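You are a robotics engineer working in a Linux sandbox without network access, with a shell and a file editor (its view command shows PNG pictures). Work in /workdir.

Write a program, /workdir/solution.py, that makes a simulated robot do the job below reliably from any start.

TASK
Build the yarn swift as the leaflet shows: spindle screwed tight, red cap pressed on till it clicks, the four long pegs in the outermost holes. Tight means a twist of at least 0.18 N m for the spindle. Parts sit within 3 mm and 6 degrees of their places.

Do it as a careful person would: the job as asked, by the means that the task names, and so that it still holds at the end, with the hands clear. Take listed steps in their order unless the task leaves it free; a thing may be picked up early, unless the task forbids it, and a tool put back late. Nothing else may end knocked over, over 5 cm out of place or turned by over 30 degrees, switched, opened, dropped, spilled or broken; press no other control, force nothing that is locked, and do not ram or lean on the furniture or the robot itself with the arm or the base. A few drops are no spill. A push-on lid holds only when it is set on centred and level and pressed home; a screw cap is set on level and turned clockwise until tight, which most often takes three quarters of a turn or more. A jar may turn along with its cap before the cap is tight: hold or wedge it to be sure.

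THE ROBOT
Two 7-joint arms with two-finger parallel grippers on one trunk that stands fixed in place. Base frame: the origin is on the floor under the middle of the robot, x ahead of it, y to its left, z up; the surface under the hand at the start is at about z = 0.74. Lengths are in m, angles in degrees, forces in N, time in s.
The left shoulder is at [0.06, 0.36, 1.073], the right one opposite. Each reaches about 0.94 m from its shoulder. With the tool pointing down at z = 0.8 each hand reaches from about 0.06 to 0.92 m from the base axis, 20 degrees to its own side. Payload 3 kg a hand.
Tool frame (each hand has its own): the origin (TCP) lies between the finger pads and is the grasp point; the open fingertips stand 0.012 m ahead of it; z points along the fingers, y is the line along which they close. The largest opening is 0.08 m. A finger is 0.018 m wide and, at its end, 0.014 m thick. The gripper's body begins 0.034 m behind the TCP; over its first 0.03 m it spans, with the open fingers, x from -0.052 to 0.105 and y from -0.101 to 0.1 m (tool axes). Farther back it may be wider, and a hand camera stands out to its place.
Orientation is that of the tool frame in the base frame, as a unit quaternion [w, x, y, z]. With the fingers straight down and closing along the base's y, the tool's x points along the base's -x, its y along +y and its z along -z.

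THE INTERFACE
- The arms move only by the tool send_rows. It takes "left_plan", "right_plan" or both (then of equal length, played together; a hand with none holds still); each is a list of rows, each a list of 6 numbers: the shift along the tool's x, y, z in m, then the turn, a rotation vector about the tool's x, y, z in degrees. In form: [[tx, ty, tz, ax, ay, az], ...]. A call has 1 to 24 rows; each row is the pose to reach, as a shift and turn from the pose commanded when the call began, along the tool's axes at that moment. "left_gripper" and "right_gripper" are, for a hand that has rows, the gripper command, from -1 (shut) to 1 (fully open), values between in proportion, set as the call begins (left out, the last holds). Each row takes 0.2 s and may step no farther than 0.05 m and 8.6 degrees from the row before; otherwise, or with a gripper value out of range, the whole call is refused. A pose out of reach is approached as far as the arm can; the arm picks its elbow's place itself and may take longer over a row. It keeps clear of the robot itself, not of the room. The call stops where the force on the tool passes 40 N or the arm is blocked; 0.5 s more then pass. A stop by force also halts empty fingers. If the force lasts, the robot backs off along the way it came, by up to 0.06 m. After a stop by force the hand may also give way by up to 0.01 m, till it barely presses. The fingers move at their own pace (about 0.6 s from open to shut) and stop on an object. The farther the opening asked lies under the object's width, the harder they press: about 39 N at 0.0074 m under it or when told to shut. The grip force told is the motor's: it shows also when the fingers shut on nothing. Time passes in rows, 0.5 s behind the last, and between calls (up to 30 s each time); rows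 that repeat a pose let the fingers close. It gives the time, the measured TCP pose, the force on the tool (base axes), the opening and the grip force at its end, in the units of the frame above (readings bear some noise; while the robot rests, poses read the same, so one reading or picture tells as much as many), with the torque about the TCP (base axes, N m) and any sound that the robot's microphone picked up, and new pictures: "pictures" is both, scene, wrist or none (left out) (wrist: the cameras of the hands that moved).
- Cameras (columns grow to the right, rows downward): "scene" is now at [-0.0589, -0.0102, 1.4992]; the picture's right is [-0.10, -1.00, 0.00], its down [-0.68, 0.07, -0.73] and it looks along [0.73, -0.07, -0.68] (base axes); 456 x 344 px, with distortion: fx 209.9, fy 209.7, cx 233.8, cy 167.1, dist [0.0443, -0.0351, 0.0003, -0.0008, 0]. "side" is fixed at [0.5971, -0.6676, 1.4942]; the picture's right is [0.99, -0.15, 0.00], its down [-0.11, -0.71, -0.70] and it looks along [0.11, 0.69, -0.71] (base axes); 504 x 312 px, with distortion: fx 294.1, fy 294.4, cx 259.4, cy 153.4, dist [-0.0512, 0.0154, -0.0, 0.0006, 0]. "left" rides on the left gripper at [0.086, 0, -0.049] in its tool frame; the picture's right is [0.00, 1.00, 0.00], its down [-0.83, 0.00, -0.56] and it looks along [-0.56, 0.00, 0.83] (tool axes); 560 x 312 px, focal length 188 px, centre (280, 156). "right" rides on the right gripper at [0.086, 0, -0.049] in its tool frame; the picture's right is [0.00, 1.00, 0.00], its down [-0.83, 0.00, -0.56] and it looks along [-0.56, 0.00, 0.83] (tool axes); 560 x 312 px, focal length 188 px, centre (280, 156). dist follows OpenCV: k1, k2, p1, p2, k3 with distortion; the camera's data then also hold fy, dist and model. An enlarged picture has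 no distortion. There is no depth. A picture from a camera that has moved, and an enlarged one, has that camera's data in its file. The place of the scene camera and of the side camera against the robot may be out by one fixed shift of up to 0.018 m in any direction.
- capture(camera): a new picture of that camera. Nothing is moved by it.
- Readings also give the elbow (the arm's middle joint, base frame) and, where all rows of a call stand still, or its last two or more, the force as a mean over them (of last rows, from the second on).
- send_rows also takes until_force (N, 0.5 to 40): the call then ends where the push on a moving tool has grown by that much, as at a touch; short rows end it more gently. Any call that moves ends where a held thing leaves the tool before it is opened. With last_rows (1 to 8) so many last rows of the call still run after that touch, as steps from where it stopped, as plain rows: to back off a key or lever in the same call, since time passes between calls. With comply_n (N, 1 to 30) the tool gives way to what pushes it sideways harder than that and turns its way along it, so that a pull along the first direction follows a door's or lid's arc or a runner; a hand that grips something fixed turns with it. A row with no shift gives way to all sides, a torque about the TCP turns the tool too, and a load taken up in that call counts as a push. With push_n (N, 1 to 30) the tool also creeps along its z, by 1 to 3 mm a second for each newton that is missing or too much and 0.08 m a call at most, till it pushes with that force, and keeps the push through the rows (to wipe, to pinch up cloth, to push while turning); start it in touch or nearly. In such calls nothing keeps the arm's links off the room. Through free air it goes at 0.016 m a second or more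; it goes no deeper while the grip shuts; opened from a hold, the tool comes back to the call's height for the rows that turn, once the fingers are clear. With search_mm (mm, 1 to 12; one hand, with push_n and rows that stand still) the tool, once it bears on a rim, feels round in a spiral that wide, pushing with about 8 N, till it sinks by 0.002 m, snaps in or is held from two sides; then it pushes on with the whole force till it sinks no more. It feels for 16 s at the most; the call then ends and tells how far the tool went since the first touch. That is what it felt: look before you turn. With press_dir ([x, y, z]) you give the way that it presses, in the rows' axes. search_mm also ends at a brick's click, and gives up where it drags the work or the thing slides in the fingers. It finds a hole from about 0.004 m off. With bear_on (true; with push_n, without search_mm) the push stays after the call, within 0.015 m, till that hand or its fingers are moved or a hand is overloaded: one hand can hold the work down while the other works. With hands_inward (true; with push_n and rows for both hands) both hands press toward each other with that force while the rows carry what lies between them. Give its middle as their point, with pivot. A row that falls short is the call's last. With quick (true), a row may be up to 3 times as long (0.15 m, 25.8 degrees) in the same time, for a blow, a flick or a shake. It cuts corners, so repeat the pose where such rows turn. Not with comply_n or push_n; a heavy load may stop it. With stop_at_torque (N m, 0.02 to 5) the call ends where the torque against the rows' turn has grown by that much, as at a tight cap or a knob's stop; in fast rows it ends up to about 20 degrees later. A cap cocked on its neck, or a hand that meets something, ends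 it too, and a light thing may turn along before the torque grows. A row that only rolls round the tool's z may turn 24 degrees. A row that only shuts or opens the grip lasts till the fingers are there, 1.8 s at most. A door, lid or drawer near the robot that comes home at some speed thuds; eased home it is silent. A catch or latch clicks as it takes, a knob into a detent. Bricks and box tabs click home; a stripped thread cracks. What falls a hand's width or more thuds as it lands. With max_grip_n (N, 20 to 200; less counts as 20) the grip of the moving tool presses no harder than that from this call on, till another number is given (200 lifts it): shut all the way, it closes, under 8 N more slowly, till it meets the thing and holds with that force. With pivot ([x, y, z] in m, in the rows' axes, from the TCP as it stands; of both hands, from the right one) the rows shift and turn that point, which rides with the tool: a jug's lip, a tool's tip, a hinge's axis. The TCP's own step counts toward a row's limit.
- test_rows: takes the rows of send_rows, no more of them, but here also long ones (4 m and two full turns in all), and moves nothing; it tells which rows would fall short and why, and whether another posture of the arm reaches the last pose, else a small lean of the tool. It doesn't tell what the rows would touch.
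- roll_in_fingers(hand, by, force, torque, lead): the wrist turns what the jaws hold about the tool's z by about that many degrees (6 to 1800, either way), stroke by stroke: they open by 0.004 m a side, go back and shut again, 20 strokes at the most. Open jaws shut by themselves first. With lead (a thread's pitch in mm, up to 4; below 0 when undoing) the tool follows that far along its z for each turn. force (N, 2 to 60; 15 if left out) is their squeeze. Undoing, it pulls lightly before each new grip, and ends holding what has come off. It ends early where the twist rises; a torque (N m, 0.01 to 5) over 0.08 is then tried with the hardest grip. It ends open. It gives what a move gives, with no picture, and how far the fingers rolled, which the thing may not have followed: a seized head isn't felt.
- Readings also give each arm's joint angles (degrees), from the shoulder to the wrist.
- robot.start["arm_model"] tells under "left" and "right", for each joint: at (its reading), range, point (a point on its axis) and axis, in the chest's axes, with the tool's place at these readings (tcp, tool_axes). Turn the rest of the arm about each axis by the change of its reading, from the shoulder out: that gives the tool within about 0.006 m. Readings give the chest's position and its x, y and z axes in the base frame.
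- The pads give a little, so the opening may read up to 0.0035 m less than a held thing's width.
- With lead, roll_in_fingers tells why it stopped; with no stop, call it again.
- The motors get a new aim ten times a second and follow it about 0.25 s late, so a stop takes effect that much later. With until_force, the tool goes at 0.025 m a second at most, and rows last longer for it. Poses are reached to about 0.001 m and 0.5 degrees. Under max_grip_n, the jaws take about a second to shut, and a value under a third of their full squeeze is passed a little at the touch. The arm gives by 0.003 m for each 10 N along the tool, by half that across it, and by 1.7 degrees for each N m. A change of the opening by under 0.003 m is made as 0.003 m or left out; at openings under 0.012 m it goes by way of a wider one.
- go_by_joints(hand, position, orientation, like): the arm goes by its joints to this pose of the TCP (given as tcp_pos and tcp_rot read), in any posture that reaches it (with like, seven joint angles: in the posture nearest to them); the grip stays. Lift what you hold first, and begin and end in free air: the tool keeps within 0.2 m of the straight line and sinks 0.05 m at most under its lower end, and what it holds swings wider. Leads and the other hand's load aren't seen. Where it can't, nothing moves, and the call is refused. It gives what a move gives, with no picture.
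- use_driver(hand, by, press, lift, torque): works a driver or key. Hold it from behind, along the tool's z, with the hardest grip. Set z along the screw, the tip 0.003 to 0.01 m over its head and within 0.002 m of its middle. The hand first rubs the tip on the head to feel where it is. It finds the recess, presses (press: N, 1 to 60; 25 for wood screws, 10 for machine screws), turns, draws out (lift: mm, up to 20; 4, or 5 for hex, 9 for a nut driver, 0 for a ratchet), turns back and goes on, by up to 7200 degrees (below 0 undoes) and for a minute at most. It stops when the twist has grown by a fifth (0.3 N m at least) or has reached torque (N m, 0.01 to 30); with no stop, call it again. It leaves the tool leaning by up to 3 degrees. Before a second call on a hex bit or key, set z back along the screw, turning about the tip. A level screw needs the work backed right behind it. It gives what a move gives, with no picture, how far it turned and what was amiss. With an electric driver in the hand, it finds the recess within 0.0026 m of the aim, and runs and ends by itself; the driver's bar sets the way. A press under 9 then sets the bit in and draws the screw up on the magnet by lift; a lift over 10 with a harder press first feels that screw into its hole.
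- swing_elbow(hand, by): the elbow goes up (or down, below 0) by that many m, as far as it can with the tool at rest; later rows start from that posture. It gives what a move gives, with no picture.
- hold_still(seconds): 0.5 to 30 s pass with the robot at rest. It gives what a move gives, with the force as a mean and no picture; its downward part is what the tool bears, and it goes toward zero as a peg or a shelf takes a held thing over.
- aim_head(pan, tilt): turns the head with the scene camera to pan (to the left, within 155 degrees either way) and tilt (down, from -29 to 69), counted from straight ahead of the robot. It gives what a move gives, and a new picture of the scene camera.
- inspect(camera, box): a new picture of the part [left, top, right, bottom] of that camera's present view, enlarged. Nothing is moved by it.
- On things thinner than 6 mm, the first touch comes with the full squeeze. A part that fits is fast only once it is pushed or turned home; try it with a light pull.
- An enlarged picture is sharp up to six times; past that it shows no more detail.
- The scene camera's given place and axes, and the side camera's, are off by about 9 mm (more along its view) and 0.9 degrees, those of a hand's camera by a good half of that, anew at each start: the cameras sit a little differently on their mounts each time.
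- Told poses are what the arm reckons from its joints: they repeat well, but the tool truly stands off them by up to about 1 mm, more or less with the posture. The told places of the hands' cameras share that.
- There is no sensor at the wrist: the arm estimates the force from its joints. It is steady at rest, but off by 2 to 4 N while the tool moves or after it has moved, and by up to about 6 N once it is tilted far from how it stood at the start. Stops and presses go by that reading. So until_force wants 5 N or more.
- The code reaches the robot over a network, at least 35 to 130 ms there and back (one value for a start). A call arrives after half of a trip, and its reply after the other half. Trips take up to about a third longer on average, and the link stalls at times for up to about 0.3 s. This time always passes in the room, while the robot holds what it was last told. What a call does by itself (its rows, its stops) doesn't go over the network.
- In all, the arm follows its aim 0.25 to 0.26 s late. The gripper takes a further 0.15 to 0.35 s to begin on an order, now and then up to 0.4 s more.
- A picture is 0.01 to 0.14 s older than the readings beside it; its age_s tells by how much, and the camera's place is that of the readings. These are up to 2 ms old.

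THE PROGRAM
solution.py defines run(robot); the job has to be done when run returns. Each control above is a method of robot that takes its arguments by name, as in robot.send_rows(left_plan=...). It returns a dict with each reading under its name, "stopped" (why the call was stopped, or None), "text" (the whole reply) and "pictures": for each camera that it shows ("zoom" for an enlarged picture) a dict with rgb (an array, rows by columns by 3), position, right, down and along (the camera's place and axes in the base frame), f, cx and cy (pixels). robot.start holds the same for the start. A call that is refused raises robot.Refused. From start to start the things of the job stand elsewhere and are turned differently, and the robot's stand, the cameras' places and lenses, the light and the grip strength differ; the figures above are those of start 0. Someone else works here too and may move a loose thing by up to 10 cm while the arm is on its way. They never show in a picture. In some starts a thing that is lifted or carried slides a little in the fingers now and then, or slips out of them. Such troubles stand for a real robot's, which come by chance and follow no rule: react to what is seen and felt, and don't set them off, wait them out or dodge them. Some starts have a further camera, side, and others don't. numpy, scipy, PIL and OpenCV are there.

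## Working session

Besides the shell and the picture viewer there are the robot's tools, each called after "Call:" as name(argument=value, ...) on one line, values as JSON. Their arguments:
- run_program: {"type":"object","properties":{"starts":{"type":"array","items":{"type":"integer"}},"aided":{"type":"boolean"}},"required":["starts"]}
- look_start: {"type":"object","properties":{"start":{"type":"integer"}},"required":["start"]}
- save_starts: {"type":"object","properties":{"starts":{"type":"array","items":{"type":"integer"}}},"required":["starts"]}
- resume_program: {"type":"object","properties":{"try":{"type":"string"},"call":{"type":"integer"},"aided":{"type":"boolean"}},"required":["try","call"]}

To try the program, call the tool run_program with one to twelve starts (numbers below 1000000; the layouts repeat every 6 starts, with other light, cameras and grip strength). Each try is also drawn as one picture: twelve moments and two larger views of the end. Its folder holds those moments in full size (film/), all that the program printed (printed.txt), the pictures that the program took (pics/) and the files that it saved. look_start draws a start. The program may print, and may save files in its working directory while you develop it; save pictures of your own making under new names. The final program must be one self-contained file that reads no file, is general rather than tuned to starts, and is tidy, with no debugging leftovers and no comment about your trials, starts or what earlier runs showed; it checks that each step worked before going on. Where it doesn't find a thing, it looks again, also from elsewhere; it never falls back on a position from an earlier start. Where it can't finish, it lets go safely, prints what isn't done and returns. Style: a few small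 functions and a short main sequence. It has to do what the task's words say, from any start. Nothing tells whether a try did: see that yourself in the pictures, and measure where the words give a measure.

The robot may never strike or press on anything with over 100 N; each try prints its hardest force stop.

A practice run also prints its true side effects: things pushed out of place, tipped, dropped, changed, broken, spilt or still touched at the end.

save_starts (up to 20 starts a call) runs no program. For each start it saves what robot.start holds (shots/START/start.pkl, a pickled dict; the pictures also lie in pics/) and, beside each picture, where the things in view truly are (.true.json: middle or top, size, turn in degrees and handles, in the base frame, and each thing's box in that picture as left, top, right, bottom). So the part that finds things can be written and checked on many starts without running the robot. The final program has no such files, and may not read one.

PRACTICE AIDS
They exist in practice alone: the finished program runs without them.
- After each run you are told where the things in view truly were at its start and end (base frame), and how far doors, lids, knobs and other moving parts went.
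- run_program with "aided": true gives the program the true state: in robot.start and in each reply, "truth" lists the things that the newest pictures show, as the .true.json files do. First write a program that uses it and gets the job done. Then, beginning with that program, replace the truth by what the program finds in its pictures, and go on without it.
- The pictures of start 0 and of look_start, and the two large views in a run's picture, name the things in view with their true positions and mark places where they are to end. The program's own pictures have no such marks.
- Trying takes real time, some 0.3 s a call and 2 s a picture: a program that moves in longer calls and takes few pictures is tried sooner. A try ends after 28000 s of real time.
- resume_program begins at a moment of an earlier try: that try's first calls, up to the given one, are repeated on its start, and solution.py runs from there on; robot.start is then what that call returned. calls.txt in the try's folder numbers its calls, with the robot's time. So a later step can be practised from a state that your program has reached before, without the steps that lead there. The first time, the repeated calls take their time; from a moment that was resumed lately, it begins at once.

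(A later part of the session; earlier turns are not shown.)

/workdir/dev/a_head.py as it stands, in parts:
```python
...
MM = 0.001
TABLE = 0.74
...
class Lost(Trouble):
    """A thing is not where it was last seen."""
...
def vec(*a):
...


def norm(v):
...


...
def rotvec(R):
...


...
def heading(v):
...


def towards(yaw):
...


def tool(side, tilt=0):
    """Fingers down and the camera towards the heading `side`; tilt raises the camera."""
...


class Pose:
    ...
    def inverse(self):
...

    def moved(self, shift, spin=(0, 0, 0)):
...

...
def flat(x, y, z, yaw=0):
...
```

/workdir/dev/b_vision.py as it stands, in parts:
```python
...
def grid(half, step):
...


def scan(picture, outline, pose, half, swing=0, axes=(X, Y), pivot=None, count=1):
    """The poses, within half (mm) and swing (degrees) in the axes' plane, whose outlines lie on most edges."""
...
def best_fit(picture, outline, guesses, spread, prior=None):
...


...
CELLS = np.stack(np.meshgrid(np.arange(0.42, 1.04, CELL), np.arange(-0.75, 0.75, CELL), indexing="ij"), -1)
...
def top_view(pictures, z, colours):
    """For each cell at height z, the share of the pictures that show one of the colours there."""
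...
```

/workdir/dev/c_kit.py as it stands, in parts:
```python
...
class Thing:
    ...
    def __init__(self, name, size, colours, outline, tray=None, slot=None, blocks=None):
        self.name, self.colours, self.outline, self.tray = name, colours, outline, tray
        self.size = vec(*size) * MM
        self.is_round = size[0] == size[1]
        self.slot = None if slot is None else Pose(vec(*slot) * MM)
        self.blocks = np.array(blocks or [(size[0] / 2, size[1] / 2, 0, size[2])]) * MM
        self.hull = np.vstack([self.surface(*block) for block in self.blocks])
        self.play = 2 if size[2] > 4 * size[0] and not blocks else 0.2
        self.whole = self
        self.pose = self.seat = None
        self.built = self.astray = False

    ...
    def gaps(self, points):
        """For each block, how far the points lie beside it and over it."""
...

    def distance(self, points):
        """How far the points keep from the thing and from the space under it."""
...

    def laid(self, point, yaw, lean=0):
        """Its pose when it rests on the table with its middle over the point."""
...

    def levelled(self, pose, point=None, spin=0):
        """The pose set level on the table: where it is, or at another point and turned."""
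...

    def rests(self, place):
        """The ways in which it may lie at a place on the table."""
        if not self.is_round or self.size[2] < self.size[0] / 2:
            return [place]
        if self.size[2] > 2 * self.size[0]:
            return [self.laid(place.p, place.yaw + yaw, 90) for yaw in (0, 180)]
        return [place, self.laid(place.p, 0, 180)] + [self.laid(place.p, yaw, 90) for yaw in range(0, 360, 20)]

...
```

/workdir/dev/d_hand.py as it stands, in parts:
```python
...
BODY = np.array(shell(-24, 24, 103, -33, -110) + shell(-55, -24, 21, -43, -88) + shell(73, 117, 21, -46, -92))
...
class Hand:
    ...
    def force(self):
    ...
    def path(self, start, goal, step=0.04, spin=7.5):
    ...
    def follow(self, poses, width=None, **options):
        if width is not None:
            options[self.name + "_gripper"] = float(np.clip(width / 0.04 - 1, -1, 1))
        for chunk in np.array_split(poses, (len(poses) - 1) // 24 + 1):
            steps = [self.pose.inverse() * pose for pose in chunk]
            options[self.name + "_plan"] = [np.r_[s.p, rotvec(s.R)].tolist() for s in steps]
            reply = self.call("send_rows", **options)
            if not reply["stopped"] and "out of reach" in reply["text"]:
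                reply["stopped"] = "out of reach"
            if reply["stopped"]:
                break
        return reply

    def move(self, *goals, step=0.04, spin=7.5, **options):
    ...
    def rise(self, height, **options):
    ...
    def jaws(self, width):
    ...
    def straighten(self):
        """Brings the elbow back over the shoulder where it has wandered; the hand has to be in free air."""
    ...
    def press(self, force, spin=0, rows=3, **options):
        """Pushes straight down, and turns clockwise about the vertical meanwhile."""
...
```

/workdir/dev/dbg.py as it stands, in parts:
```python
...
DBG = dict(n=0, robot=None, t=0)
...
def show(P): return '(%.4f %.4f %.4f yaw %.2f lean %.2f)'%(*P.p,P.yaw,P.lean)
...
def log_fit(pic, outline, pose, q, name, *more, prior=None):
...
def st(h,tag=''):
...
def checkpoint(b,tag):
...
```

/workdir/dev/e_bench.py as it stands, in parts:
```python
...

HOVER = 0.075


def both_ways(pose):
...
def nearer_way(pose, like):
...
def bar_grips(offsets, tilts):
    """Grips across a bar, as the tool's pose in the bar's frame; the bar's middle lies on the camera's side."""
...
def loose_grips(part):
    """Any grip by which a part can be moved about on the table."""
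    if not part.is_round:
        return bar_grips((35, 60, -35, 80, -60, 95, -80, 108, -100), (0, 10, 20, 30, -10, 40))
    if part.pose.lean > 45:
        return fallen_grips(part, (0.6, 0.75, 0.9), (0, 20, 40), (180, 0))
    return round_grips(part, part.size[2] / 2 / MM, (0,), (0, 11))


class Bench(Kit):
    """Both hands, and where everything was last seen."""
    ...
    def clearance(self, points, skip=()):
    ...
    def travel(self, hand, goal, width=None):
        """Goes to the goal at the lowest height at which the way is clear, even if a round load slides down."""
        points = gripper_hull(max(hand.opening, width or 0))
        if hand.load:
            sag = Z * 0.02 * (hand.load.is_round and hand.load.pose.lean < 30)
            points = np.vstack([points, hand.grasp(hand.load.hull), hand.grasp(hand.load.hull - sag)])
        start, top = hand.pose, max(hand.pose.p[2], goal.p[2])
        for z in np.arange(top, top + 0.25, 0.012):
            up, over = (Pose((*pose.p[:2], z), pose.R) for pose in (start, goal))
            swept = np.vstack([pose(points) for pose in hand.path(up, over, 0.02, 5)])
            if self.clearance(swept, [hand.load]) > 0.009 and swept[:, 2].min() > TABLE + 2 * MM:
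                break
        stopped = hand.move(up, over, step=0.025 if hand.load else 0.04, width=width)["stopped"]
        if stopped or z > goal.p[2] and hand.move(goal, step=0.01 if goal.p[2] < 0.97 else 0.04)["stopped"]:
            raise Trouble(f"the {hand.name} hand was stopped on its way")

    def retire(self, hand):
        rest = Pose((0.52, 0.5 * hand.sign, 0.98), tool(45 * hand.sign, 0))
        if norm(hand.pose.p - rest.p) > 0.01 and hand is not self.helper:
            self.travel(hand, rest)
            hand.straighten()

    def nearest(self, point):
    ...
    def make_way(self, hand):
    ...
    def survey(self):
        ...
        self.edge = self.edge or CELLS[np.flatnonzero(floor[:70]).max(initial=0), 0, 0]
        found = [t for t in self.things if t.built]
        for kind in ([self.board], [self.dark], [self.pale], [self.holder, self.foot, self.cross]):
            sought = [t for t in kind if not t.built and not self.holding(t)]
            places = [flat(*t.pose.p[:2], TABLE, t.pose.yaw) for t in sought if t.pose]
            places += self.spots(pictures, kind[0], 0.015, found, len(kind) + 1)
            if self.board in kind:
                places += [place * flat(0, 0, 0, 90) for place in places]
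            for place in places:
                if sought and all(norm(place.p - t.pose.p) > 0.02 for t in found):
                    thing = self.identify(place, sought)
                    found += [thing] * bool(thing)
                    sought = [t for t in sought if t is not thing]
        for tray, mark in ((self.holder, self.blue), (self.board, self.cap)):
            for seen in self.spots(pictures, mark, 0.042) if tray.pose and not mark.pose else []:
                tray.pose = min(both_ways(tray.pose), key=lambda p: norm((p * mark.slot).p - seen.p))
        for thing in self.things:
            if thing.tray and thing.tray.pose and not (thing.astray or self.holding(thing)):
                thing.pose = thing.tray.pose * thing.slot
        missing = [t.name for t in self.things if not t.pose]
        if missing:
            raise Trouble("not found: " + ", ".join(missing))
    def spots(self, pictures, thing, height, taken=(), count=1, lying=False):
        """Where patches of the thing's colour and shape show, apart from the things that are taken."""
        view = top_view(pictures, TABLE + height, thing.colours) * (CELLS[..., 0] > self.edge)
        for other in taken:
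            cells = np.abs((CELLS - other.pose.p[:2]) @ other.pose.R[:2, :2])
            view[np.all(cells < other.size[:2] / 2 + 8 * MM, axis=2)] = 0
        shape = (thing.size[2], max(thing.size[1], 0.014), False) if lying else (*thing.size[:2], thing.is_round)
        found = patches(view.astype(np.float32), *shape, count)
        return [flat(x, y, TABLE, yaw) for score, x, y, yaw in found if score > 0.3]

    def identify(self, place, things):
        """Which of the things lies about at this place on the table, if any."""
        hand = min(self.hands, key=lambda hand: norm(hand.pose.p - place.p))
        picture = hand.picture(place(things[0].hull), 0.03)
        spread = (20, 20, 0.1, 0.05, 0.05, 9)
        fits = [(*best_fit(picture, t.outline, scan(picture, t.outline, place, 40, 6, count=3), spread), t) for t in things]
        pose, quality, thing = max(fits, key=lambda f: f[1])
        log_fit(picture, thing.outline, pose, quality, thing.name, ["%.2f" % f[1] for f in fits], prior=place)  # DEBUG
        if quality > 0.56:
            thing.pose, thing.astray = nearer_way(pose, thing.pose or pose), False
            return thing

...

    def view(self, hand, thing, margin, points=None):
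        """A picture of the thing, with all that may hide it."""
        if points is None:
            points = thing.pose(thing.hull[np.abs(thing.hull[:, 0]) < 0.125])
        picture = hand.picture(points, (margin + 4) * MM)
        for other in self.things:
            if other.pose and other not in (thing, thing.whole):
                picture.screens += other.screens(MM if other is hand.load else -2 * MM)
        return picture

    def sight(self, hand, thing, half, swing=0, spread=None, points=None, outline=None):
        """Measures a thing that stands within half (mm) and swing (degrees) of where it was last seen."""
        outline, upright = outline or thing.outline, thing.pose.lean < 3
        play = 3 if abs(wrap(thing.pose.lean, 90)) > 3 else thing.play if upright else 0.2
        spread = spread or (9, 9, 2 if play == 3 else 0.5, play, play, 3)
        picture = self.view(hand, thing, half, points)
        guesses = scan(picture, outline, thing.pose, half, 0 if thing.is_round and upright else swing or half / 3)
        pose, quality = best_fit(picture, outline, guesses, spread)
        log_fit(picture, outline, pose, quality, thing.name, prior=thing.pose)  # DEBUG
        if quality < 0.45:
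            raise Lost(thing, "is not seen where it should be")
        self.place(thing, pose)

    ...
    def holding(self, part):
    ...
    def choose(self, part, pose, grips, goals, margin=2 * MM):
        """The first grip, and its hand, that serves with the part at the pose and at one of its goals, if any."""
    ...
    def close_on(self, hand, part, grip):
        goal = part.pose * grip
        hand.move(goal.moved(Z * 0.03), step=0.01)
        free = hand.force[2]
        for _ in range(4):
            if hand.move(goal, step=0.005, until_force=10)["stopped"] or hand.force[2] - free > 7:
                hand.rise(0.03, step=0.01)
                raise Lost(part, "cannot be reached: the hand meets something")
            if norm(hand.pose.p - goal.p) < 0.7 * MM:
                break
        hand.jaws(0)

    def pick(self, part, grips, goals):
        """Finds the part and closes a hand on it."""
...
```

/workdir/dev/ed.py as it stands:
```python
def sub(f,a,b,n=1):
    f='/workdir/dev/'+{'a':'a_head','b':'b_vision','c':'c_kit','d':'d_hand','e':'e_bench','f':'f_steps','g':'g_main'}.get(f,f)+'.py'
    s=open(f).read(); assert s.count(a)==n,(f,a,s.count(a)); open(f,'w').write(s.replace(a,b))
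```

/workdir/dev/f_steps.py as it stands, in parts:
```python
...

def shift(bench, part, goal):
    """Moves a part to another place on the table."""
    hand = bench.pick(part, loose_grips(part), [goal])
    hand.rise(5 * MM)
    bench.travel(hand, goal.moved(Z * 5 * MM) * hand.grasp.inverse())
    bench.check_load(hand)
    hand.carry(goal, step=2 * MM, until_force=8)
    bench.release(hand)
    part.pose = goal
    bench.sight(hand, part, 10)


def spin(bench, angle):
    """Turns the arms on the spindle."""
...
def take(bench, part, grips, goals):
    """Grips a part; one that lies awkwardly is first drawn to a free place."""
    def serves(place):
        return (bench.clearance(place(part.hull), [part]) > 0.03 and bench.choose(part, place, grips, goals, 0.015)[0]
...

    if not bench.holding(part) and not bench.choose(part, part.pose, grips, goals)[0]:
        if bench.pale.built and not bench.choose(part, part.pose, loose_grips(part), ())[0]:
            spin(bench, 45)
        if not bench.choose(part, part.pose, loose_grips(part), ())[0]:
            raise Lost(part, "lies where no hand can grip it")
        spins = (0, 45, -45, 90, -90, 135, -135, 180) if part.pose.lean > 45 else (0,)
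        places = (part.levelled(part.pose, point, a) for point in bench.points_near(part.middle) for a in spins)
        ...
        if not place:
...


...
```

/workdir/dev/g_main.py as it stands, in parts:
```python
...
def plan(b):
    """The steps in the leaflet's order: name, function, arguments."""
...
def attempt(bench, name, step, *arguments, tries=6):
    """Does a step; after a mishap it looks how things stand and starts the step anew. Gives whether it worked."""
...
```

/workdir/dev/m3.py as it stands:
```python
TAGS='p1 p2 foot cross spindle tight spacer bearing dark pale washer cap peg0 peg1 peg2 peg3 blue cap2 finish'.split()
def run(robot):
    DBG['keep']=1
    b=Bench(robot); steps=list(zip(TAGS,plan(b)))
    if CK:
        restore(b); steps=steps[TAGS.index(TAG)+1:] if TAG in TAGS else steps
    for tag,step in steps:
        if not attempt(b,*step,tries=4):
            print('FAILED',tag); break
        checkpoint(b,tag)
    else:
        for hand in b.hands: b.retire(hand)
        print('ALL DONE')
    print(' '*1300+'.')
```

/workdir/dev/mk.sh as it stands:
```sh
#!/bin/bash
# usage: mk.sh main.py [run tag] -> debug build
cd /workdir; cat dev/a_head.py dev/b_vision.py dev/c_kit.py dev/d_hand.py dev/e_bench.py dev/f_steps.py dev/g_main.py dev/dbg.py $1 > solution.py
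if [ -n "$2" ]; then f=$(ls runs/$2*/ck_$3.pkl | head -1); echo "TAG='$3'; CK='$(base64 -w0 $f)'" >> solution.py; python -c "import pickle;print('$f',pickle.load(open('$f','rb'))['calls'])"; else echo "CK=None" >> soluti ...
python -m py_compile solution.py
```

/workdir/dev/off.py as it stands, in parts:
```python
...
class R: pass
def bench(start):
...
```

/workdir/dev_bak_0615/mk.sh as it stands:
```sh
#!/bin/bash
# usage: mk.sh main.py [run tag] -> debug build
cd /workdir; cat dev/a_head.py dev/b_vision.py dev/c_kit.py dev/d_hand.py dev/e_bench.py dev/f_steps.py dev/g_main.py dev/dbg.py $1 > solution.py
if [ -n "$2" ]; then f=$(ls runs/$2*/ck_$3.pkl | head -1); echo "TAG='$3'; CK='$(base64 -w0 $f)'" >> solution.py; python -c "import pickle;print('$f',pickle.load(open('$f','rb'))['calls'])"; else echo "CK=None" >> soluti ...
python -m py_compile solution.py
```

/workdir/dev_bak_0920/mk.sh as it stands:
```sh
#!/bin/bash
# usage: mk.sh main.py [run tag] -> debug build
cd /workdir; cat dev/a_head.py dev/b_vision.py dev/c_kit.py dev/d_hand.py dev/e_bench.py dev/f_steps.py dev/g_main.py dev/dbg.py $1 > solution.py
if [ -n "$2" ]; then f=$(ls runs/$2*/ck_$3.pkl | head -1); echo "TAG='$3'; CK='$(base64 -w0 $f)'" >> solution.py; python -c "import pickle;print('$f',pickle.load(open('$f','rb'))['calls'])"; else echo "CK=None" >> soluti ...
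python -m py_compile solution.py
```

```bash
cd /workdir; ls runs/053_start3/pics | head -80 | tail -30; grep -n "inspect\|capture" runs/053_start3/calls.txt | sed -n 55,75p | cut -c1-120; grep "spindle" runs/053_start2/printed.txt | head -8 | cut -c1-170;  grep "spindle" runs/053_start5/printed.txt | head -8 | cut -c1-170
```

```text
069_zoom.json
069_zoom.png
070_zoom.json
070_zoom.png
071_zoom.json
071_zoom.png
073_zoom.json
073_zoom.png
074_zoom.json
074_zoom.png
075_zoom.json
075_zoom.png
084_zoom.json
084_zoom.png
094_right.json
094_right.png
099_zoom.json
099_zoom.png
106_zoom.json
106_zoom.png
111_right.json
111_right.png
112_left.json
112_left.png
113_zoom.json
113_zoom.png
114_zoom.json
114_zoom.png
115_zoom.json
115_zoom.png
155:155 304.1 s inspect
156:156 305.2 s inspect
157:157 306.7 s inspect
158:158 307.7 s inspect
159:159 308.6 s inspect
160:160 309.7 s inspect
165:165 318.2 s capture
166:166 318.7 s inspect
168:168 321.2 s capture
169:169 321.5 s inspect
170:170 321.8 s inspect
171:171 322.6 s inspect
172:172 323.4 s inspect
174:174 326.3 s capture
175:175 326.6 s inspect
176:176 326.9 s inspect
177:177 327.7 s inspect
178:178 328.5 s inspect
179:179 329.4 s inspect
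180:180 330.0 s inspect
183:183 334.2 s capture
  fit 22 spindle q=0.70 (0.7707 -0.2785 0.7457 yaw -79.26 lean 0.07) true [0.771, -0.278] bot 0.746 yaw -79.0 tilt 0
spindle set in: the spindle test drop 0.38
  fit 28 spindle q=0.14 (0.7532 -0.2625 0.7454 yaw -88.33 lean 1.24) true [0.728, -0.183] bot 0.740 yaw -79.0 tilt 0 find
  fit 29 spindle q=0.25 (0.6921 -0.1728 0.7623 yaw 166.95 lean 103.20) true [0.728, -0.183] bot 0.740 yaw -79.0 tilt 0 find
  fit 30 spindle q=0.11 (0.7645 -0.2799 0.7463 yaw -78.00 lean 1.32) true [0.728, -0.183] bot 0.740 yaw -79.0 tilt 0 find
  fit 31 spindle q=0.21 (1.0156 -0.0201 0.7569 yaw -84.30 lean 87.94) true [0.728, -0.183] bot 0.740 yaw -79.0 tilt 0 find
  fit 32 spindle q=0.22 (0.9962 0.0672 0.7649 yaw 109.72 lean 101.25) true [0.728, -0.183] bot 0.740 yaw -79.0 tilt 0 find
  fit 33 spindle q=0.24 (0.9937 0.1470 0.7573 yaw -83.55 lean 89.05) true [0.728, -0.183] bot 0.740 yaw -79.0 tilt 0 find
  fit 43 spindle q=0.74 (0.7687 -0.3434 0.7454 yaw -56.72 lean 0.05) true [0.769, -0.344] bot 0.746 yaw -60.0 tilt 0
spindle set in: the spindle test drop 0.63
  fit 49 spindle q=0.03 (0.7763 -0.3499 0.7462 yaw -50.23 lean 1.10) true [0.697, -0.138] bot 0.760 yaw -59.0 tilt 0 find
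  fit 50 spindle q=0.22 (0.6563 -0.1618 0.7548 yaw 45.37 lean 88.96) true [0.697, -0.138] bot 0.760 yaw -59.0 tilt 0 find
  fit 51 spindle q=0.35 (0.7344 -0.1363 0.7539 yaw -0.04 lean 90.95) true [0.697, -0.138] bot 0.760 yaw -59.0 tilt 0 find
  fit 52 spindle q=0.23 (0.6839 -0.1856 0.7557 yaw -99.29 lean 90.80) true [0.697, -0.138] bot 0.760 yaw -59.0 tilt 0 find
  fit 53 spindle q=0.37 (0.9235 -0.3534 0.7866 yaw 29.82 lean 108.45) true [0.697, -0.138] bot 0.760 yaw -59.0 tilt 0 find
  fit 54 spindle q=0.10 (0.7568 -0.3288 0.7456 yaw -47.47 lean 0.93) true [0.697, -0.138] bot 0.760 yaw -59.0 tilt 0 find
```

```bash
cd /workdir; python dev/mont.py pics/a.png 2 runs/053_start3/pics/165_right.png runs/053_start3/pics/168_right.png runs/053_start3/pics/174_right.png runs/053_start2/fit029.jpg runs/053_start5/fit051.jpg runs/053_start5/fit050.jpg
```

```text
[ WARN:0@0.006] global loadsave.cpp:275 findDecoder imread_('runs/053_start3/pics/165_right.png'): can't open/read file: check file path/integrity
[ WARN:0@0.006] global loadsave.cpp:275 findDecoder imread_('runs/053_start3/pics/168_right.png'): can't open/read file: check file path/integrity
[ WARN:0@0.006] global loadsave.cpp:275 findDecoder imread_('runs/053_start3/pics/174_right.png'): can't open/read file: check file path/integrity
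Traceback (most recent call last):
  File "/workdir/dev/mont.py", line 18, in <module>
    mont(a[2:],a[0],int(a[1]),rot,scale=sc[0] if sc else 1)
    ~~~~^^^^^^^^^^^^^^^^^^^^^^^^^^^^^^^^^^^^^^^^^^^^^^^^^^^
  File "/workdir/dev/mont.py", line 10, in mont
    h=max(i.shape[0] for i in ims); w=max(i.shape[1] for i in ims)
  File "/workdir/dev/mont.py", line 10, in <genexpr>
    h=max(i.shape[0] for i in ims); w=max(i.shape[1] for i in ims)
          ^^^^^^^
AttributeError: 'NoneType' object has no attribute 'shape'
```

View /workdir/pics/a.png

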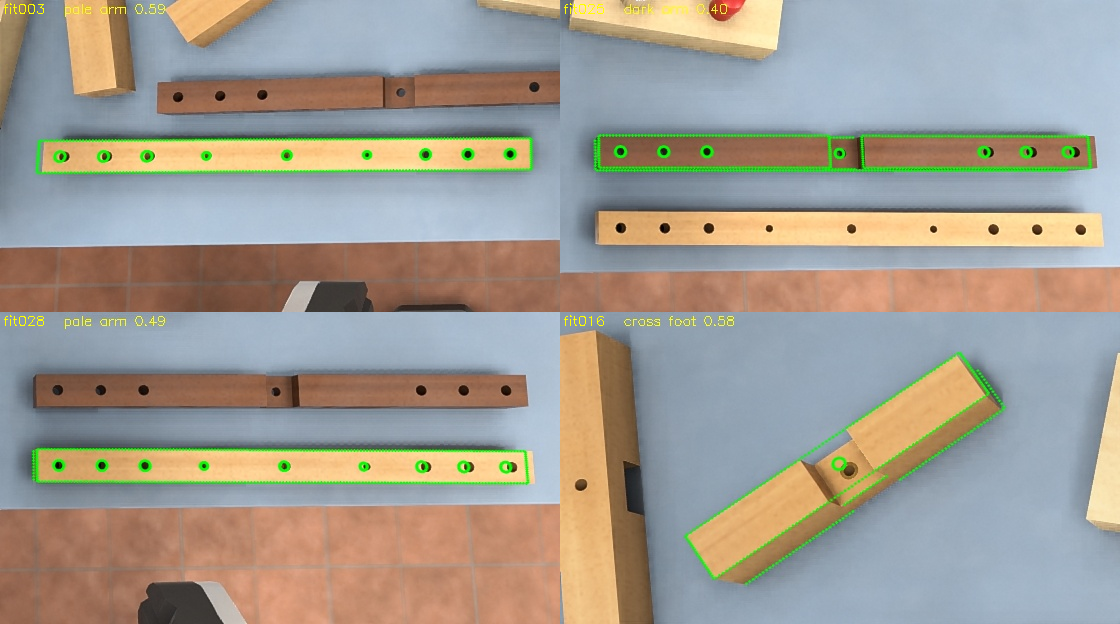

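```bash
cd /workdir; ls runs/053_start3/pics | tail -8; ls runs/053_start2/pics | grep -v zoom | grep png| tr '\n' ' '; python dev/mont.py pics/a.png 2 runs/053_start3/fit050.jpg runs/053_start3/fit051.jpg runs/053_start2/fit028.jpg runs/053_start2/fit029.jpg runs/053_start5/fit051.jpg runs/053_start5/fit050.jpg
```

```text
313_zoom.json
313_zoom.png
314_zoom.json
314_zoom.png
315_zoom.json
315_zoom.png
318_zoom.json
318_zoom.png
000_left.png 000_right.png 000_scene.png 000_side.png 013_right.png 014_left.png 038_right.png 059_right.png 060_right.png 095_left.png 099_left.png 129_right.png 130_left.png 140_right.png 144_right.png 149_right.png 159_right.png 170_right.png 171_left.png 181_right.png 185_right.png 194_right.png 202_right.png 212_right.png 213_left.png 223_right.png 227_right.png 
```

View /workdir/pics/a.png

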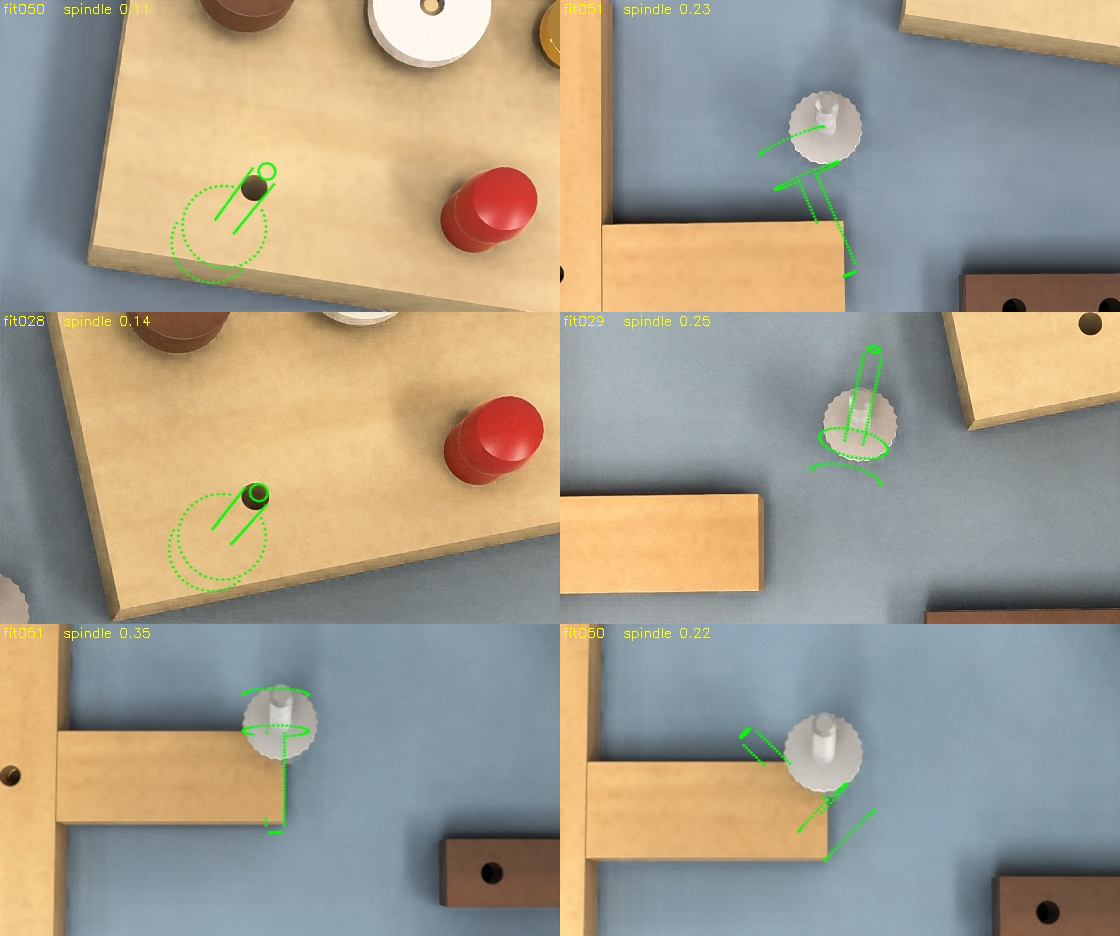

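```bash
cd /workdir; cp -r dev dev_bak_1200; cat > /tmp/e1.py <<'E'
exec(open('/workdir/dev/ed.py').read())
# survey
sub('e','''            for place in places:
                if sought and all(norm(place.p - t.pose.p) > 0.02 for t in found):
                    thing = self.identify(place, sought)
                    found += [thing] * bool(thing)
                    sought = [t for t in sought if t is not thing]
''','''            for pose, quality, thing in self.identify(sought, places):
                if quality > 0.6 and thing not in found and all(norm(pose.p - t.pose.p) > 0.025 for t in found):
                    thing.pose, thing.astray = nearer_way(thing.levelled(pose), thing.pose or pose), False
                    found.append(thing)
''')
s=open('/workdir/dev/e_bench.py').read()
a=s.index('    def identify('); b=s.index('    def view(')
s=s[:a]+'''    def identify(self, things, places):
        """How well each thing fits about at each place on the table, as (pose, quality, thing), the best first."""
        fits = []
        for place in places:
            sure = [pose for pose, quality, _ in fits if quality > 0.88]
            if len(sure) < len(things) and all(norm(place.p - pose.p) > 0.02 for pose in sure):
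                hand = min(self.hands, key=lambda hand: norm(hand.pose.p - place.p))
                picture = hand.picture(place(things[0].hull), 0.03)
                for thing in things:
                    guesses = scan(picture, thing.outline, place, 40, 6, count=3)
                    fits.append((*best_fit(picture, thing.outline, guesses, (20, 20, 3, 0.5, 0.5, 9)), thing))
                pose, quality, thing = max(fits[-len(things):], key=lambda f: f[1])  # DEBUG
                log_fit(picture, thing.outline, pose, quality, thing.name, ["%.2f" % f[1] for f in fits[-len(things):]], prior=place)  # DEBUG
        return sorted(fits, key=lambda found: -found[1])

    def settle(self, part, pose):
        """Where the part would come to rest on whatever lies under this pose."""
        middle = Z * part.size[2] / 2
        under = [t for t in self.things if t is not part and t.distance(pose(part.hull)) < 0.03]

        def dropped(roll, pitch):
            swung = pose.swung(roll * towards(along) + pitch * towards(along + 90), pose(middle))
            points = swung(part.hull)
            room = [over[beside < 0].min(initial=1) for t in under for beside, over in t.gaps(points)]
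            return swung.moved(-Z * min(room + [points[:, 2].min() - TABLE]))

        along = heading(pose.R[:, 2] if pose.lean > 45 else pose.R[:, 0])
        rolls, pitches = [0] if pose.lean > 45 else grid(18, 6), grid(24, 1)
        if part.is_slim and pose.lean < 45:
            return dropped(0, 0)
        return min((dropped(roll, pitch) for roll in rolls for pitch in pitches), key=lambda p: p(middle)[2])

    def whereabouts(self, thing, picture):
        """The poses that a thing gone astray may have, in groups that one close look covers."""
        if thing.built:
            height = thing.pose.p[2] - TABLE
            spots = self.spots([picture], thing, height + thing.size[2], (), 3)
            return [[thing.pose]] + [[spot.moved(Z * height)] for spot in spots]
        taken = [t for t in self.things if t.colours == thing.colours and t is not thing and not t.built]
        spots = [spot for lying in {False, thing.is_slim} for spot in self.spots([picture], thing, 0.02, taken, 4, lying)]
        spots = sorted(spots + [flat(*thing.middle[:2], TABLE)], key=lambda spot: norm(spot.p - thing.middle))
        known = [[pose] for pose in (thing.tray and thing.tray.pose * thing.slot, thing.seat) if pose]
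        return known + [thing.rests(spot) for spot in spots]

    def examine(self, hand, thing, poses):
        """The best fit near these poses, or on top of what lies there, and its quality."""
        def best(poses):
            guesses = [guess for pose in poses for guess in scan(picture, thing.outline, pose, 22, 8, count=2)]
            return best_fit(picture, thing.outline, guesses, (9, 9, lean, lean, lean, 3))

        lean = 0.3 if thing.built else 2
        picture = self.view(hand, thing, 30, np.vstack([pose(thing.hull) for pose in poses]))
        fits = [best(poses)]
        for pose in [] if thing.built else [thing.levelled(fits[0][0]), *poses[:3]]:
            settled = self.settle(thing, pose)
            fits += [best([settled])] if norm(settled.p - pose.p) > 2 * MM else []
        log_fit(picture, thing.outline, *max(fits, key=lambda found: found[1]), thing.name, "find", prior=poses[0])  # DEBUG
        return max(fits, key=lambda found: found[1])

    def find(self, thing):
        """Looks from above, and from two more places, for a thing that fell or was knocked."""
        last, slot = thing.middle, thing.tray and thing.tray.pose * thing.slot
        hand = self.nearest(last)
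        self.make_way(hand)
        for x, y in ((-0.1, 0), (-0.04, 0.12), (-0.14, -0.08)):
            above = (np.clip(last[0] + x, 0.5, 0.72), np.clip(last[1] + y * hand.sign, -0.55, 0.55), 1.0)
            self.travel(hand, Pose(above, tool(0, 38)), None if hand.load else 0.08)
            for poses in self.whereabouts(thing, hand.picture()):
                pose, quality = self.examine(hand, thing, poses)
                if quality > 0.58:
                    level = thing.levelled(pose)
                    if not thing.built and np.abs(level(thing.hull) - pose(thing.hull)).max() < 3.5 * MM:
                        pose = level
                    self.place(thing, pose if thing.is_round else nearer_way(pose, thing.pose))
                    thing.tray = thing.tray if slot and norm(pose.p - slot.p) < 9 * MM else None
                    return
        thing.pose = slot or thing.pose

'''+s[b:]
open('/workdir/dev/e_bench.py','w').write(s)
sub('e','''        view = top_view(pictures, TABLE + height, thing.colours) * (CELLS[..., 0] > self.edge)
''','''        view = top_view(pictures, TABLE + height, thing.colours) * (CELLS[..., 0] > self.edge)
        width = 2 * thing.blocks[:, 1].max()
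''')
sub('e','''        shape = (thing.size[2], max(thing.size[1], 0.014), False) if lying else (*thing.size[:2], thing.is_round)
''','''        shape = (thing.size[2], 0.014, False) if lying else (max(thing.size[0], width), width, thing.is_round)
''')
sub('c','''        self.is_round = size[0] == size[1]
''','''        self.is_round, self.is_slim = size[0] == size[1], size[2] > 4 * size[0]
''')
sub('c','self.play = 2 if size[2] > 4 * size[0] and not blocks else 0.2','self.play = 2 if self.is_slim and not blocks else 0.2')
sub('c','''        if self.size[2] > 2 * self.size[0]:
            return [self.laid(place.p, place.yaw + yaw, 90) for yaw in (0, 180)]''','''        if self.is_slim:
            return [place] + [self.laid(place.p, place.yaw + yaw, 90) for yaw in (0, 180)]''')
sub('e','if quality < 0.45:','if quality < 0.52:')
# close_on
sub('e','''        hand.move(goal.moved(Z * 0.03), step=0.01)
        free = hand.force[2]
        for _ in range(4):
            if hand.move(goal, step=0.005, until_force=10)["stopped"] or hand.force[2] - free > 7:
                hand.rise(0.03, step=0.01)
                raise Lost(part, "cannot be reached: the hand meets something")
            if norm(hand.pose.p - goal.p) < 0.7 * MM:
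                break
''','''        stopped = hand.move(goal.moved(Z * 0.03), step=0.005, until_force=12)["stopped"]
        free = hand.force[2]
        for _ in range(4):
            if not stopped and norm(hand.pose.p - goal.p) > 0.7 * MM:
                stopped = hand.move(goal, step=0.005, until_force=10)["stopped"] or hand.force[2] - free > 7
        if stopped or norm(hand.pose.p - goal.p) > 3 * MM:
            hand.rise(0.03, step=0.01)
            raise Lost(part, "cannot be reached: the hand meets something")
''')
# travel
sub('e','''        start, top = hand.pose, max(hand.pose.p[2], goal.p[2])
        for z in np.arange(top, top + 0.25, 0.012):
            up, over = (Pose((*pose.p[:2], z), pose.R) for pose in (start, goal))
''','''        elif hand.pose.p[2] > HIGH:
            hand.straighten()
        start, lowest = hand.pose, min(max(hand.pose.p[2], goal.p[2]), 0.92)
        for z in np.arange(lowest, lowest + 0.25, 0.012):
            up, over = (pose.moved(Z * max(0, z - pose.p[2])) for pose in (start, goal))
''')
sub('e','''        if stopped or z > goal.p[2] and hand.move(goal, step=0.01 if goal.p[2] < 0.97 else 0.04)["stopped"]:
''','''        if stopped or z > goal.p[2] and hand.move(goal, step=0.005, until_force=12)["stopped"]:
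''')
sub('e','HOVER = 0.075\n','HOVER = 0.075\nHIGH = 0.97\n')
sub('e','''            self.travel(hand, rest)
            hand.straighten()
''','''            self.travel(hand, rest)
''')
sub('e','''        return bar_grips((35, 60, -35, 80, -60, 95, -80, 108, -100), (0, 10, 20, 30, -10, 40))
''','''        grips = bar_grips((35, 60, -35, 80, -60, 95, -80, 108, -100), (0, 10, 20, 30, -10, 40))
        return [grip for grip in grips if part.distance((part.pose * grip)(BODY * MM)) > 3 * MM]
''')
sub('d','''            if not reply["stopped"] and "out of reach" in reply["text"]:
                reply["stopped"] = "out of reach"
''','''            short = self.pose.inverse() * chunk[-1]
            if "out of reach" in reply["text"] and (norm(short.p) > 2 * MM or norm(rotvec(short.R)) > 1.5):
                reply["stopped"] = reply["stopped"] or "out of reach"
''')
E
python /tmp/e1.py && dev/mk.sh dev/m3.py && cat > dev/t_moved.py <<'E'
exec(open('/workdir/dev/off.py').read())
rng=np.random.default_rng(0)
for s in range(6):
    b=bench(s); out=[]
    for h in b.hands: pass
    order=[b.pale,b.dark,b.foot,b.cross]
    for i,t in enumerate(order):
        home=t.pose; bad=[]; n=0
        goal={0:flat(b.edge+.04,-.44,TABLE,90),1:flat(b.edge+.105,-.44,TABLE,90),2:flat(b.edge+.14,-.03,TABLE,90),3:flat(.7,.2,TABLE,0)}[i]
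        while n<40:
            d=rng.uniform(.04,.1)*towards(rng.uniform(0,360)); t.pose=home.moved(d)
            if b.clearance(t.pose(t.hull),[t])<0.01 or t.pose(t.hull)[:,0].min()<b.edge: continue
            n+=1
            if not b.choose(t,t.pose,loose_grips(t),())[0]: bad.append(d[:2].round(2).tolist())
        out.append('%s %d %s'%(t.name,len(bad),bad[:3])); t.pose=goal
    print(s,out,flush=True)
E
timeout 550 python dev/t_moved.py
```

```text
0 ['pale arm 3 [[0.04, 0.05], [0.04, -0.04], [0.04, -0.09]]', 'dark arm 0 []', 'swift foot 2 [[0.09, 0.03], [0.09, -0.02]]', 'cross foot 8 [[0.05, 0.0], [0.02, 0.05], [0.03, 0.04]]']
1 ['pale arm 0 []', 'dark arm 0 []', 'swift foot 5 [[0.08, 0.03], [0.09, 0.0], [0.09, -0.02]]', 'cross foot 0 []']
2 ['pale arm 0 []', 'dark arm 0 []', 'swift foot 19 [[0.05, -0.0], [0.04, -0.0], [0.05, 0.02]]', 'cross foot 0 []']
3 ['pale arm 1 [[0.01, -0.07]]', 'dark arm 0 []', 'swift foot 10 [[0.08, -0.01], [0.09, -0.04], [0.06, -0.03]]', 'cross foot 0 []']
4 ['pale arm 0 []', 'dark arm 0 []', 'swift foot 13 [[0.05, -0.01], [0.02, 0.09], [0.06, 0.05]]', 'cross foot 0 []']
5 ['pale arm 2 [[0.01, 0.08], [0.02, 0.05]]', 'dark arm 0 []', 'swift foot 4 [[0.08, 0.02], [0.09, -0.0], [0.07, 0.01]]', 'cross foot 2 [[0.01, 0.06], [0.07, 0.06]]']
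```

```bash
cd /workdir; cat > /tmp/e2.py <<'E'
exec(open('/workdir/dev/ed.py').read())
sub('f','''def shift(bench, part, goal):
    """Moves a part to another place on the table."""
    hand = bench.pick(part, loose_grips(part), [goal])
''','''def drag(bench, part):
    """Draws a bar to where it can be gripped, with the shut fingers pressing on its top."""
    def serves(way):
        swept = np.vstack([part.pose(part.hull) + way * share for share in (0.25, 0.5, 0.75, 1)])
        return (bench.clearance(swept, [part]) > min(room, 0.01) and swept[:, 0].min() > bench.edge
                and bench.choose(part, part.pose.moved(way), loose_grips(part), (), 0.012)[0])

    room = bench.clearance(part.pose(part.hull), [part]) - 2 * MM
    ways = [towards(yaw) * length for length in (0.03, 0.06, 0.09) for yaw in range(0, 360, 30)]
    axes = [tool(side, tilt) for tilt in (0, 15, 30, 40) for side in range(0, 360, 30)]
    touches = [Pose(vec(x, 0, part.size[2] + 5 * MM) - R[:, 2] * 0.012, R)
               for x in (0.035, -0.035, 0.07, -0.07, 0.1, -0.1) for R in axes]
    for way in filter(serves, ways):
        hand, touch = bench.choose(part, part.pose, touches, [part.pose.moved(way)])
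        if hand:
            break
    else:
        raise Lost(part, "lies where no hand can move it")
    bench.make_way(hand)
    bench.travel(hand, (part.pose * touch).moved(Z * 0.05), 0.05)
    bench.sight(hand, part, 10)
    hand.jaws(0)
    hand.move(part.pose * touch, step=0.005, until_force=10)
    hand.press(8)
    hand.follow(hand.path(hand.pose, hand.pose.moved(way), 0.005), push_n=8, press_dir=(-hand.pose.R[2]).tolist())
    hand.rise(0.05, step=0.01)
    hand.jaws(0.05)
    part.pose = part.pose.moved(way)
    bench.sight(hand, part, 30, 25)


def uncover(bench, part):
    """Sees to it that a hand can grip the part somehow."""
    for _ in range(3):
        if bench.holding(part) or bench.choose(part, part.pose, loose_grips(part), ())[0]:
            return
        if bench.pale.built:
            spin(bench, 30)
        elif not part.is_round:
            drag(bench, part)
    raise Lost(part, "lies where no hand can grip it")


def shift(bench, part, goal):
    """Moves a part to another place on the table."""
    uncover(bench, part)
    hand = bench.pick(part, loose_grips(part), [goal])
''')
sub('f','''        if bench.pale.built and not bench.choose(part, part.pose, loose_grips(part), ())[0]:
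            spin(bench, 45)
        if not bench.choose(part, part.pose, loose_grips(part), ())[0]:
            raise Lost(part, "lies where no hand can grip it")
''','''        uncover(bench, part)
''')
E
python /tmp/e2.py; cat > dev/t_moved2.py <<'E'
exec(open('/workdir/dev/off.py').read())
import time
class Done(Exception): pass
def mw(h): raise Done()
rng=np.random.default_rng(0)
for s in range(6):
    b=bench(s); out=[]; b.make_way=mw
    order=[b.pale,b.dark,b.foot,b.cross]
    for i,t in enumerate(order):
        home=t.pose; bad=[]; n=0; T=[0]
        goal={0:flat(b.edge+.04,-.44,TABLE,90),1:flat(b.edge+.105,-.44,TABLE,90),2:flat(b.edge+.14,-.03,TABLE,90),3:flat(.7,.2,TABLE,0)}[i]
        while n<25:
            d=rng.uniform(.04,.1)*towards(rng.uniform(0,360)); t.pose=home.moved(d)
            if b.clearance(t.pose(t.hull),[t])<0.01 or t.pose(t.hull)[:,0].min()<b.edge: continue
            n+=1
            if not b.choose(t,t.pose,loose_grips(t),())[0]:
                t0=time.time()
                try: drag(b,t)
                except Done: pass
                except Lost: bad.append(t.pose.p[:2].round(2).tolist())
                T.append(time.time()-t0)
        out.append('%s %d/%d %s %.0fs'%(t.name,len(bad),len(T)-1,bad[:3],max(T))); t.pose=goal
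    print(s,out,flush=True)
E
timeout 570 python dev/t_moved2.py
```

```text
0 ['pale arm 0/1 [] 0s', 'dark arm 0/0 [] 0s', 'swift foot 0/3 [] 0s', 'cross foot 0/6 [] 0s']
1 ['pale arm 0/0 [] 0s', 'dark arm 0/0 [] 0s', 'swift foot 0/3 [] 0s', 'cross foot 0/0 [] 0s']
2 ['pale arm 0/0 [] 0s', 'dark arm 0/0 [] 0s', 'swift foot 0/13 [] 0s', 'cross foot 0/0 [] 0s']
3 ['pale arm 0/1 [] 0s', 'dark arm 0/0 [] 0s', 'swift foot 0/5 [] 0s', 'cross foot 0/0 [] 0s']
4 ['pale arm 0/0 [] 0s', 'dark arm 0/0 [] 0s', 'swift foot 0/6 [] 0s', 'cross foot 0/0 [] 0s']
5 ['pale arm 0/1 [] 0s', 'dark arm 0/0 [] 0s', 'swift foot 0/2 [] 0s', 'cross foot 0/1 [] 0s']
```

```bash
cd /workdir; cat > dev/m4.py <<'E'
def away(bench,part,way):
    axes = [tool(side, tilt) for tilt in (0, 15, 30, 40) for side in range(0, 360, 30)]
    touches = [Pose(vec(x, 0, part.size[2] + 5 * MM) - R[:, 2] * 0.012, R) for x in (0.035, -0.035, 0.07, -0.07, 0.1, -0.1) for R in axes]
    hand, touch = bench.choose(part, part.pose, touches, [part.pose.moved(way)])
    bench.make_way(hand)
    bench.travel(hand, (part.pose * touch).moved(Z * 0.05), 0.05)
    bench.sight(hand, part, 10)
    hand.jaws(0)
    hand.move(part.pose * touch, step=0.005, until_force=10)
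    hand.press(8); st(hand,'pressed')
    hand.follow(hand.path(hand.pose, hand.pose.moved(way), 0.005), push_n=8, press_dir=(-hand.pose.R[2]).tolist()); st(hand,'dragged')
    hand.rise(0.05, step=0.01)
    hand.jaws(0.05)
    part.pose = part.pose.moved(way); print('expected',show(part.pose))
    bench.sight(hand, part, 30, 25)
def run(robot):
    DBG['keep']=1
    b=Bench(robot); steps=plan(b)
    attempt(b,*steps[0]); attempt(b,*steps[1]); checkpoint(b,'p2')
    try: away(b,b.foot,vec(0.08,0,0))
    except Trouble as e: print(e)
    DBG['v']=1
    attempt(b,*steps[2],tries=3)
    print(' '*1300+'.')
E
dev/mk.sh dev/m4.py
```

```text
(no output)
```

Call:
run_program(starts=[2], aided=true)

```text
start 2: the program ran to its end; ended at 168 s after 90 calls; force stops 0; side effects: none; picture: runs/055_start2/film.png
truly, at the start (base frame, m): swift foot middle [0.833, -0.005, 0.75], turned -64.0 degrees; cross foot middle [0.805, 0.184, 0.75], turned 7.0 degrees; spacer ring middle [0.837, -0.251, 0.777], turned -79.0 degrees; bearing washer middle [0.849, -0.314, 0.774], turned -79.0 degrees; top washer middle [0.86, -0.368, 0.774], turned -79.0 degrees; dark swift arm middle [0.666, -0.098, 0.748], turned -86.0 degrees; pale swift arm middle [0.592, -0.12, 0.748], turned -92.0 degrees; skein peg middle [0.767, 0.305, 0.798], turned -56.0 degrees; skein peg middle [0.804, 0.33, 0.798], turned -56.0 degrees; skein peg middle [0.842, 0.355, 0.798], turned -56.0 degrees; skein peg middle [0.879, 0.38, 0.798], turned -56.0 degrees; yarn end peg middle [0.729, 0.28, 0.773], turned -56.0 degrees; spindle middle [0.771, -0.278, 0.786], turned -79.0 degrees; spindle cap middle [0.786, -0.357, 0.776], turned -79.0 degrees; parts board middle [0.813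, -0.311, 0.758], turned -79.0 degrees
truly, at the end (base frame, m): swift foot middle [0.859, -0.011, 0.75], turned -99.0 degrees; cross foot middle [0.805, 0.184, 0.75], turned 7.0 degrees; spacer ring middle [0.837, -0.251, 0.777], turned -79.0 degrees; bearing washer middle [0.849, -0.314, 0.774], turned -79.0 degrees; top washer middle [0.86, -0.368, 0.774], turned -79.0 degrees; dark swift arm middle [0.639, -0.44, 0.748], turned -90.0 degrees; pale swift arm middle [0.575, -0.44, 0.748], turned -90.0 degrees; skein peg middle [0.767, 0.305, 0.798], turned -56.0 degrees; skein peg middle [0.804, 0.33, 0.798], turned -56.0 degrees; skein peg middle [0.842, 0.355, 0.798], turned -56.0 degrees; skein peg middle [0.879, 0.38, 0.798], turned -56.0 degrees; yarn end peg middle [0.729, 0.28, 0.773], turned -56.0 degrees; spindle middle [0.771, -0.278, 0.786], turned -79.0 degrees; spindle cap middle [0.786, -0.357, 0.776], turned -79.0 degrees; parts board middle [0.813, -0.311, 0.758], turned -79.0 degrees; peg holder middle [0.804, 0.33, 0.75], turned -56.0 degrees
float64(0.0), np.float64(147.9), np.float64(0.0), np.float64(1.7), np.float64(-202.1)]} []
   #81 t=158 l p=[0.5402 0.1393 1.0396] F=[-0.6 -0.1  0.8] T=[0.2, 0.07, -0.05] op=0.0801 {} []
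  fit 28 parts board q=0.98 (0.8132 -0.3114 0.7384 yaw -79.28 lean 0.05) true [0.813, -0.311] bot 0.740 yaw -79.0 tilt 0 ['0.98']
  fit 29 dark arm q=0.95 (0.6386 -0.4396 0.7391 yaw 90.42 lean 0.26) true [0.639, -0.44] bot 0.740 yaw -90.0 tilt 0 ['0.95']
  fit 30 pale arm q=0.96 (0.5746 -0.4393 0.7396 yaw 90.05 lean 0.15) true [0.575, -0.44] bot 0.740 yaw -90.0 tilt 0 ['0.96']
  fit 31 peg holder q=0.85 (0.8059 0.3317 0.7425 yaw 33.39 lean 1.28) true [0.804, 0.33] bot 0.740 yaw -56.0 tilt 0 ['0.85', '0.44', '0.59']
  fit 32 swift foot q=0.97 (0.8593 -0.0105 0.7392 yaw 81.23 lean 0.23) true [0.859, -0.011] bot 0.740 yaw -99.0 tilt 0 ['0.56', '0.97', '0.82']
  fit 33 cross foot q=0.98 (0.8063 0.1853 0.7420 yaw 6.70 lean 0.42) true [0.805, 0.184] bot 0.740 yaw 7.0 tilt 0 ['0.59', '0.45', '0.98']
  fit 34 peg holder q=0.85 (0.8058 0.3317 0.7426 yaw 33.40 lean 1.31) true [0.804, 0.33] bot 0.740 yaw -56.0 tilt 0 ['0.85', '0.45', '0.61']
swift foot: no way to grip the swift foot
CHECKPOINT trouble90 90
                                                                                                                                                                                                                                                                                                                                                                                                                                                                                                                                                                                                                                                                                                                                                                                                                                                                                                                                                                                                                                                                                                                                                                                                                                                                                                                                                    .
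```

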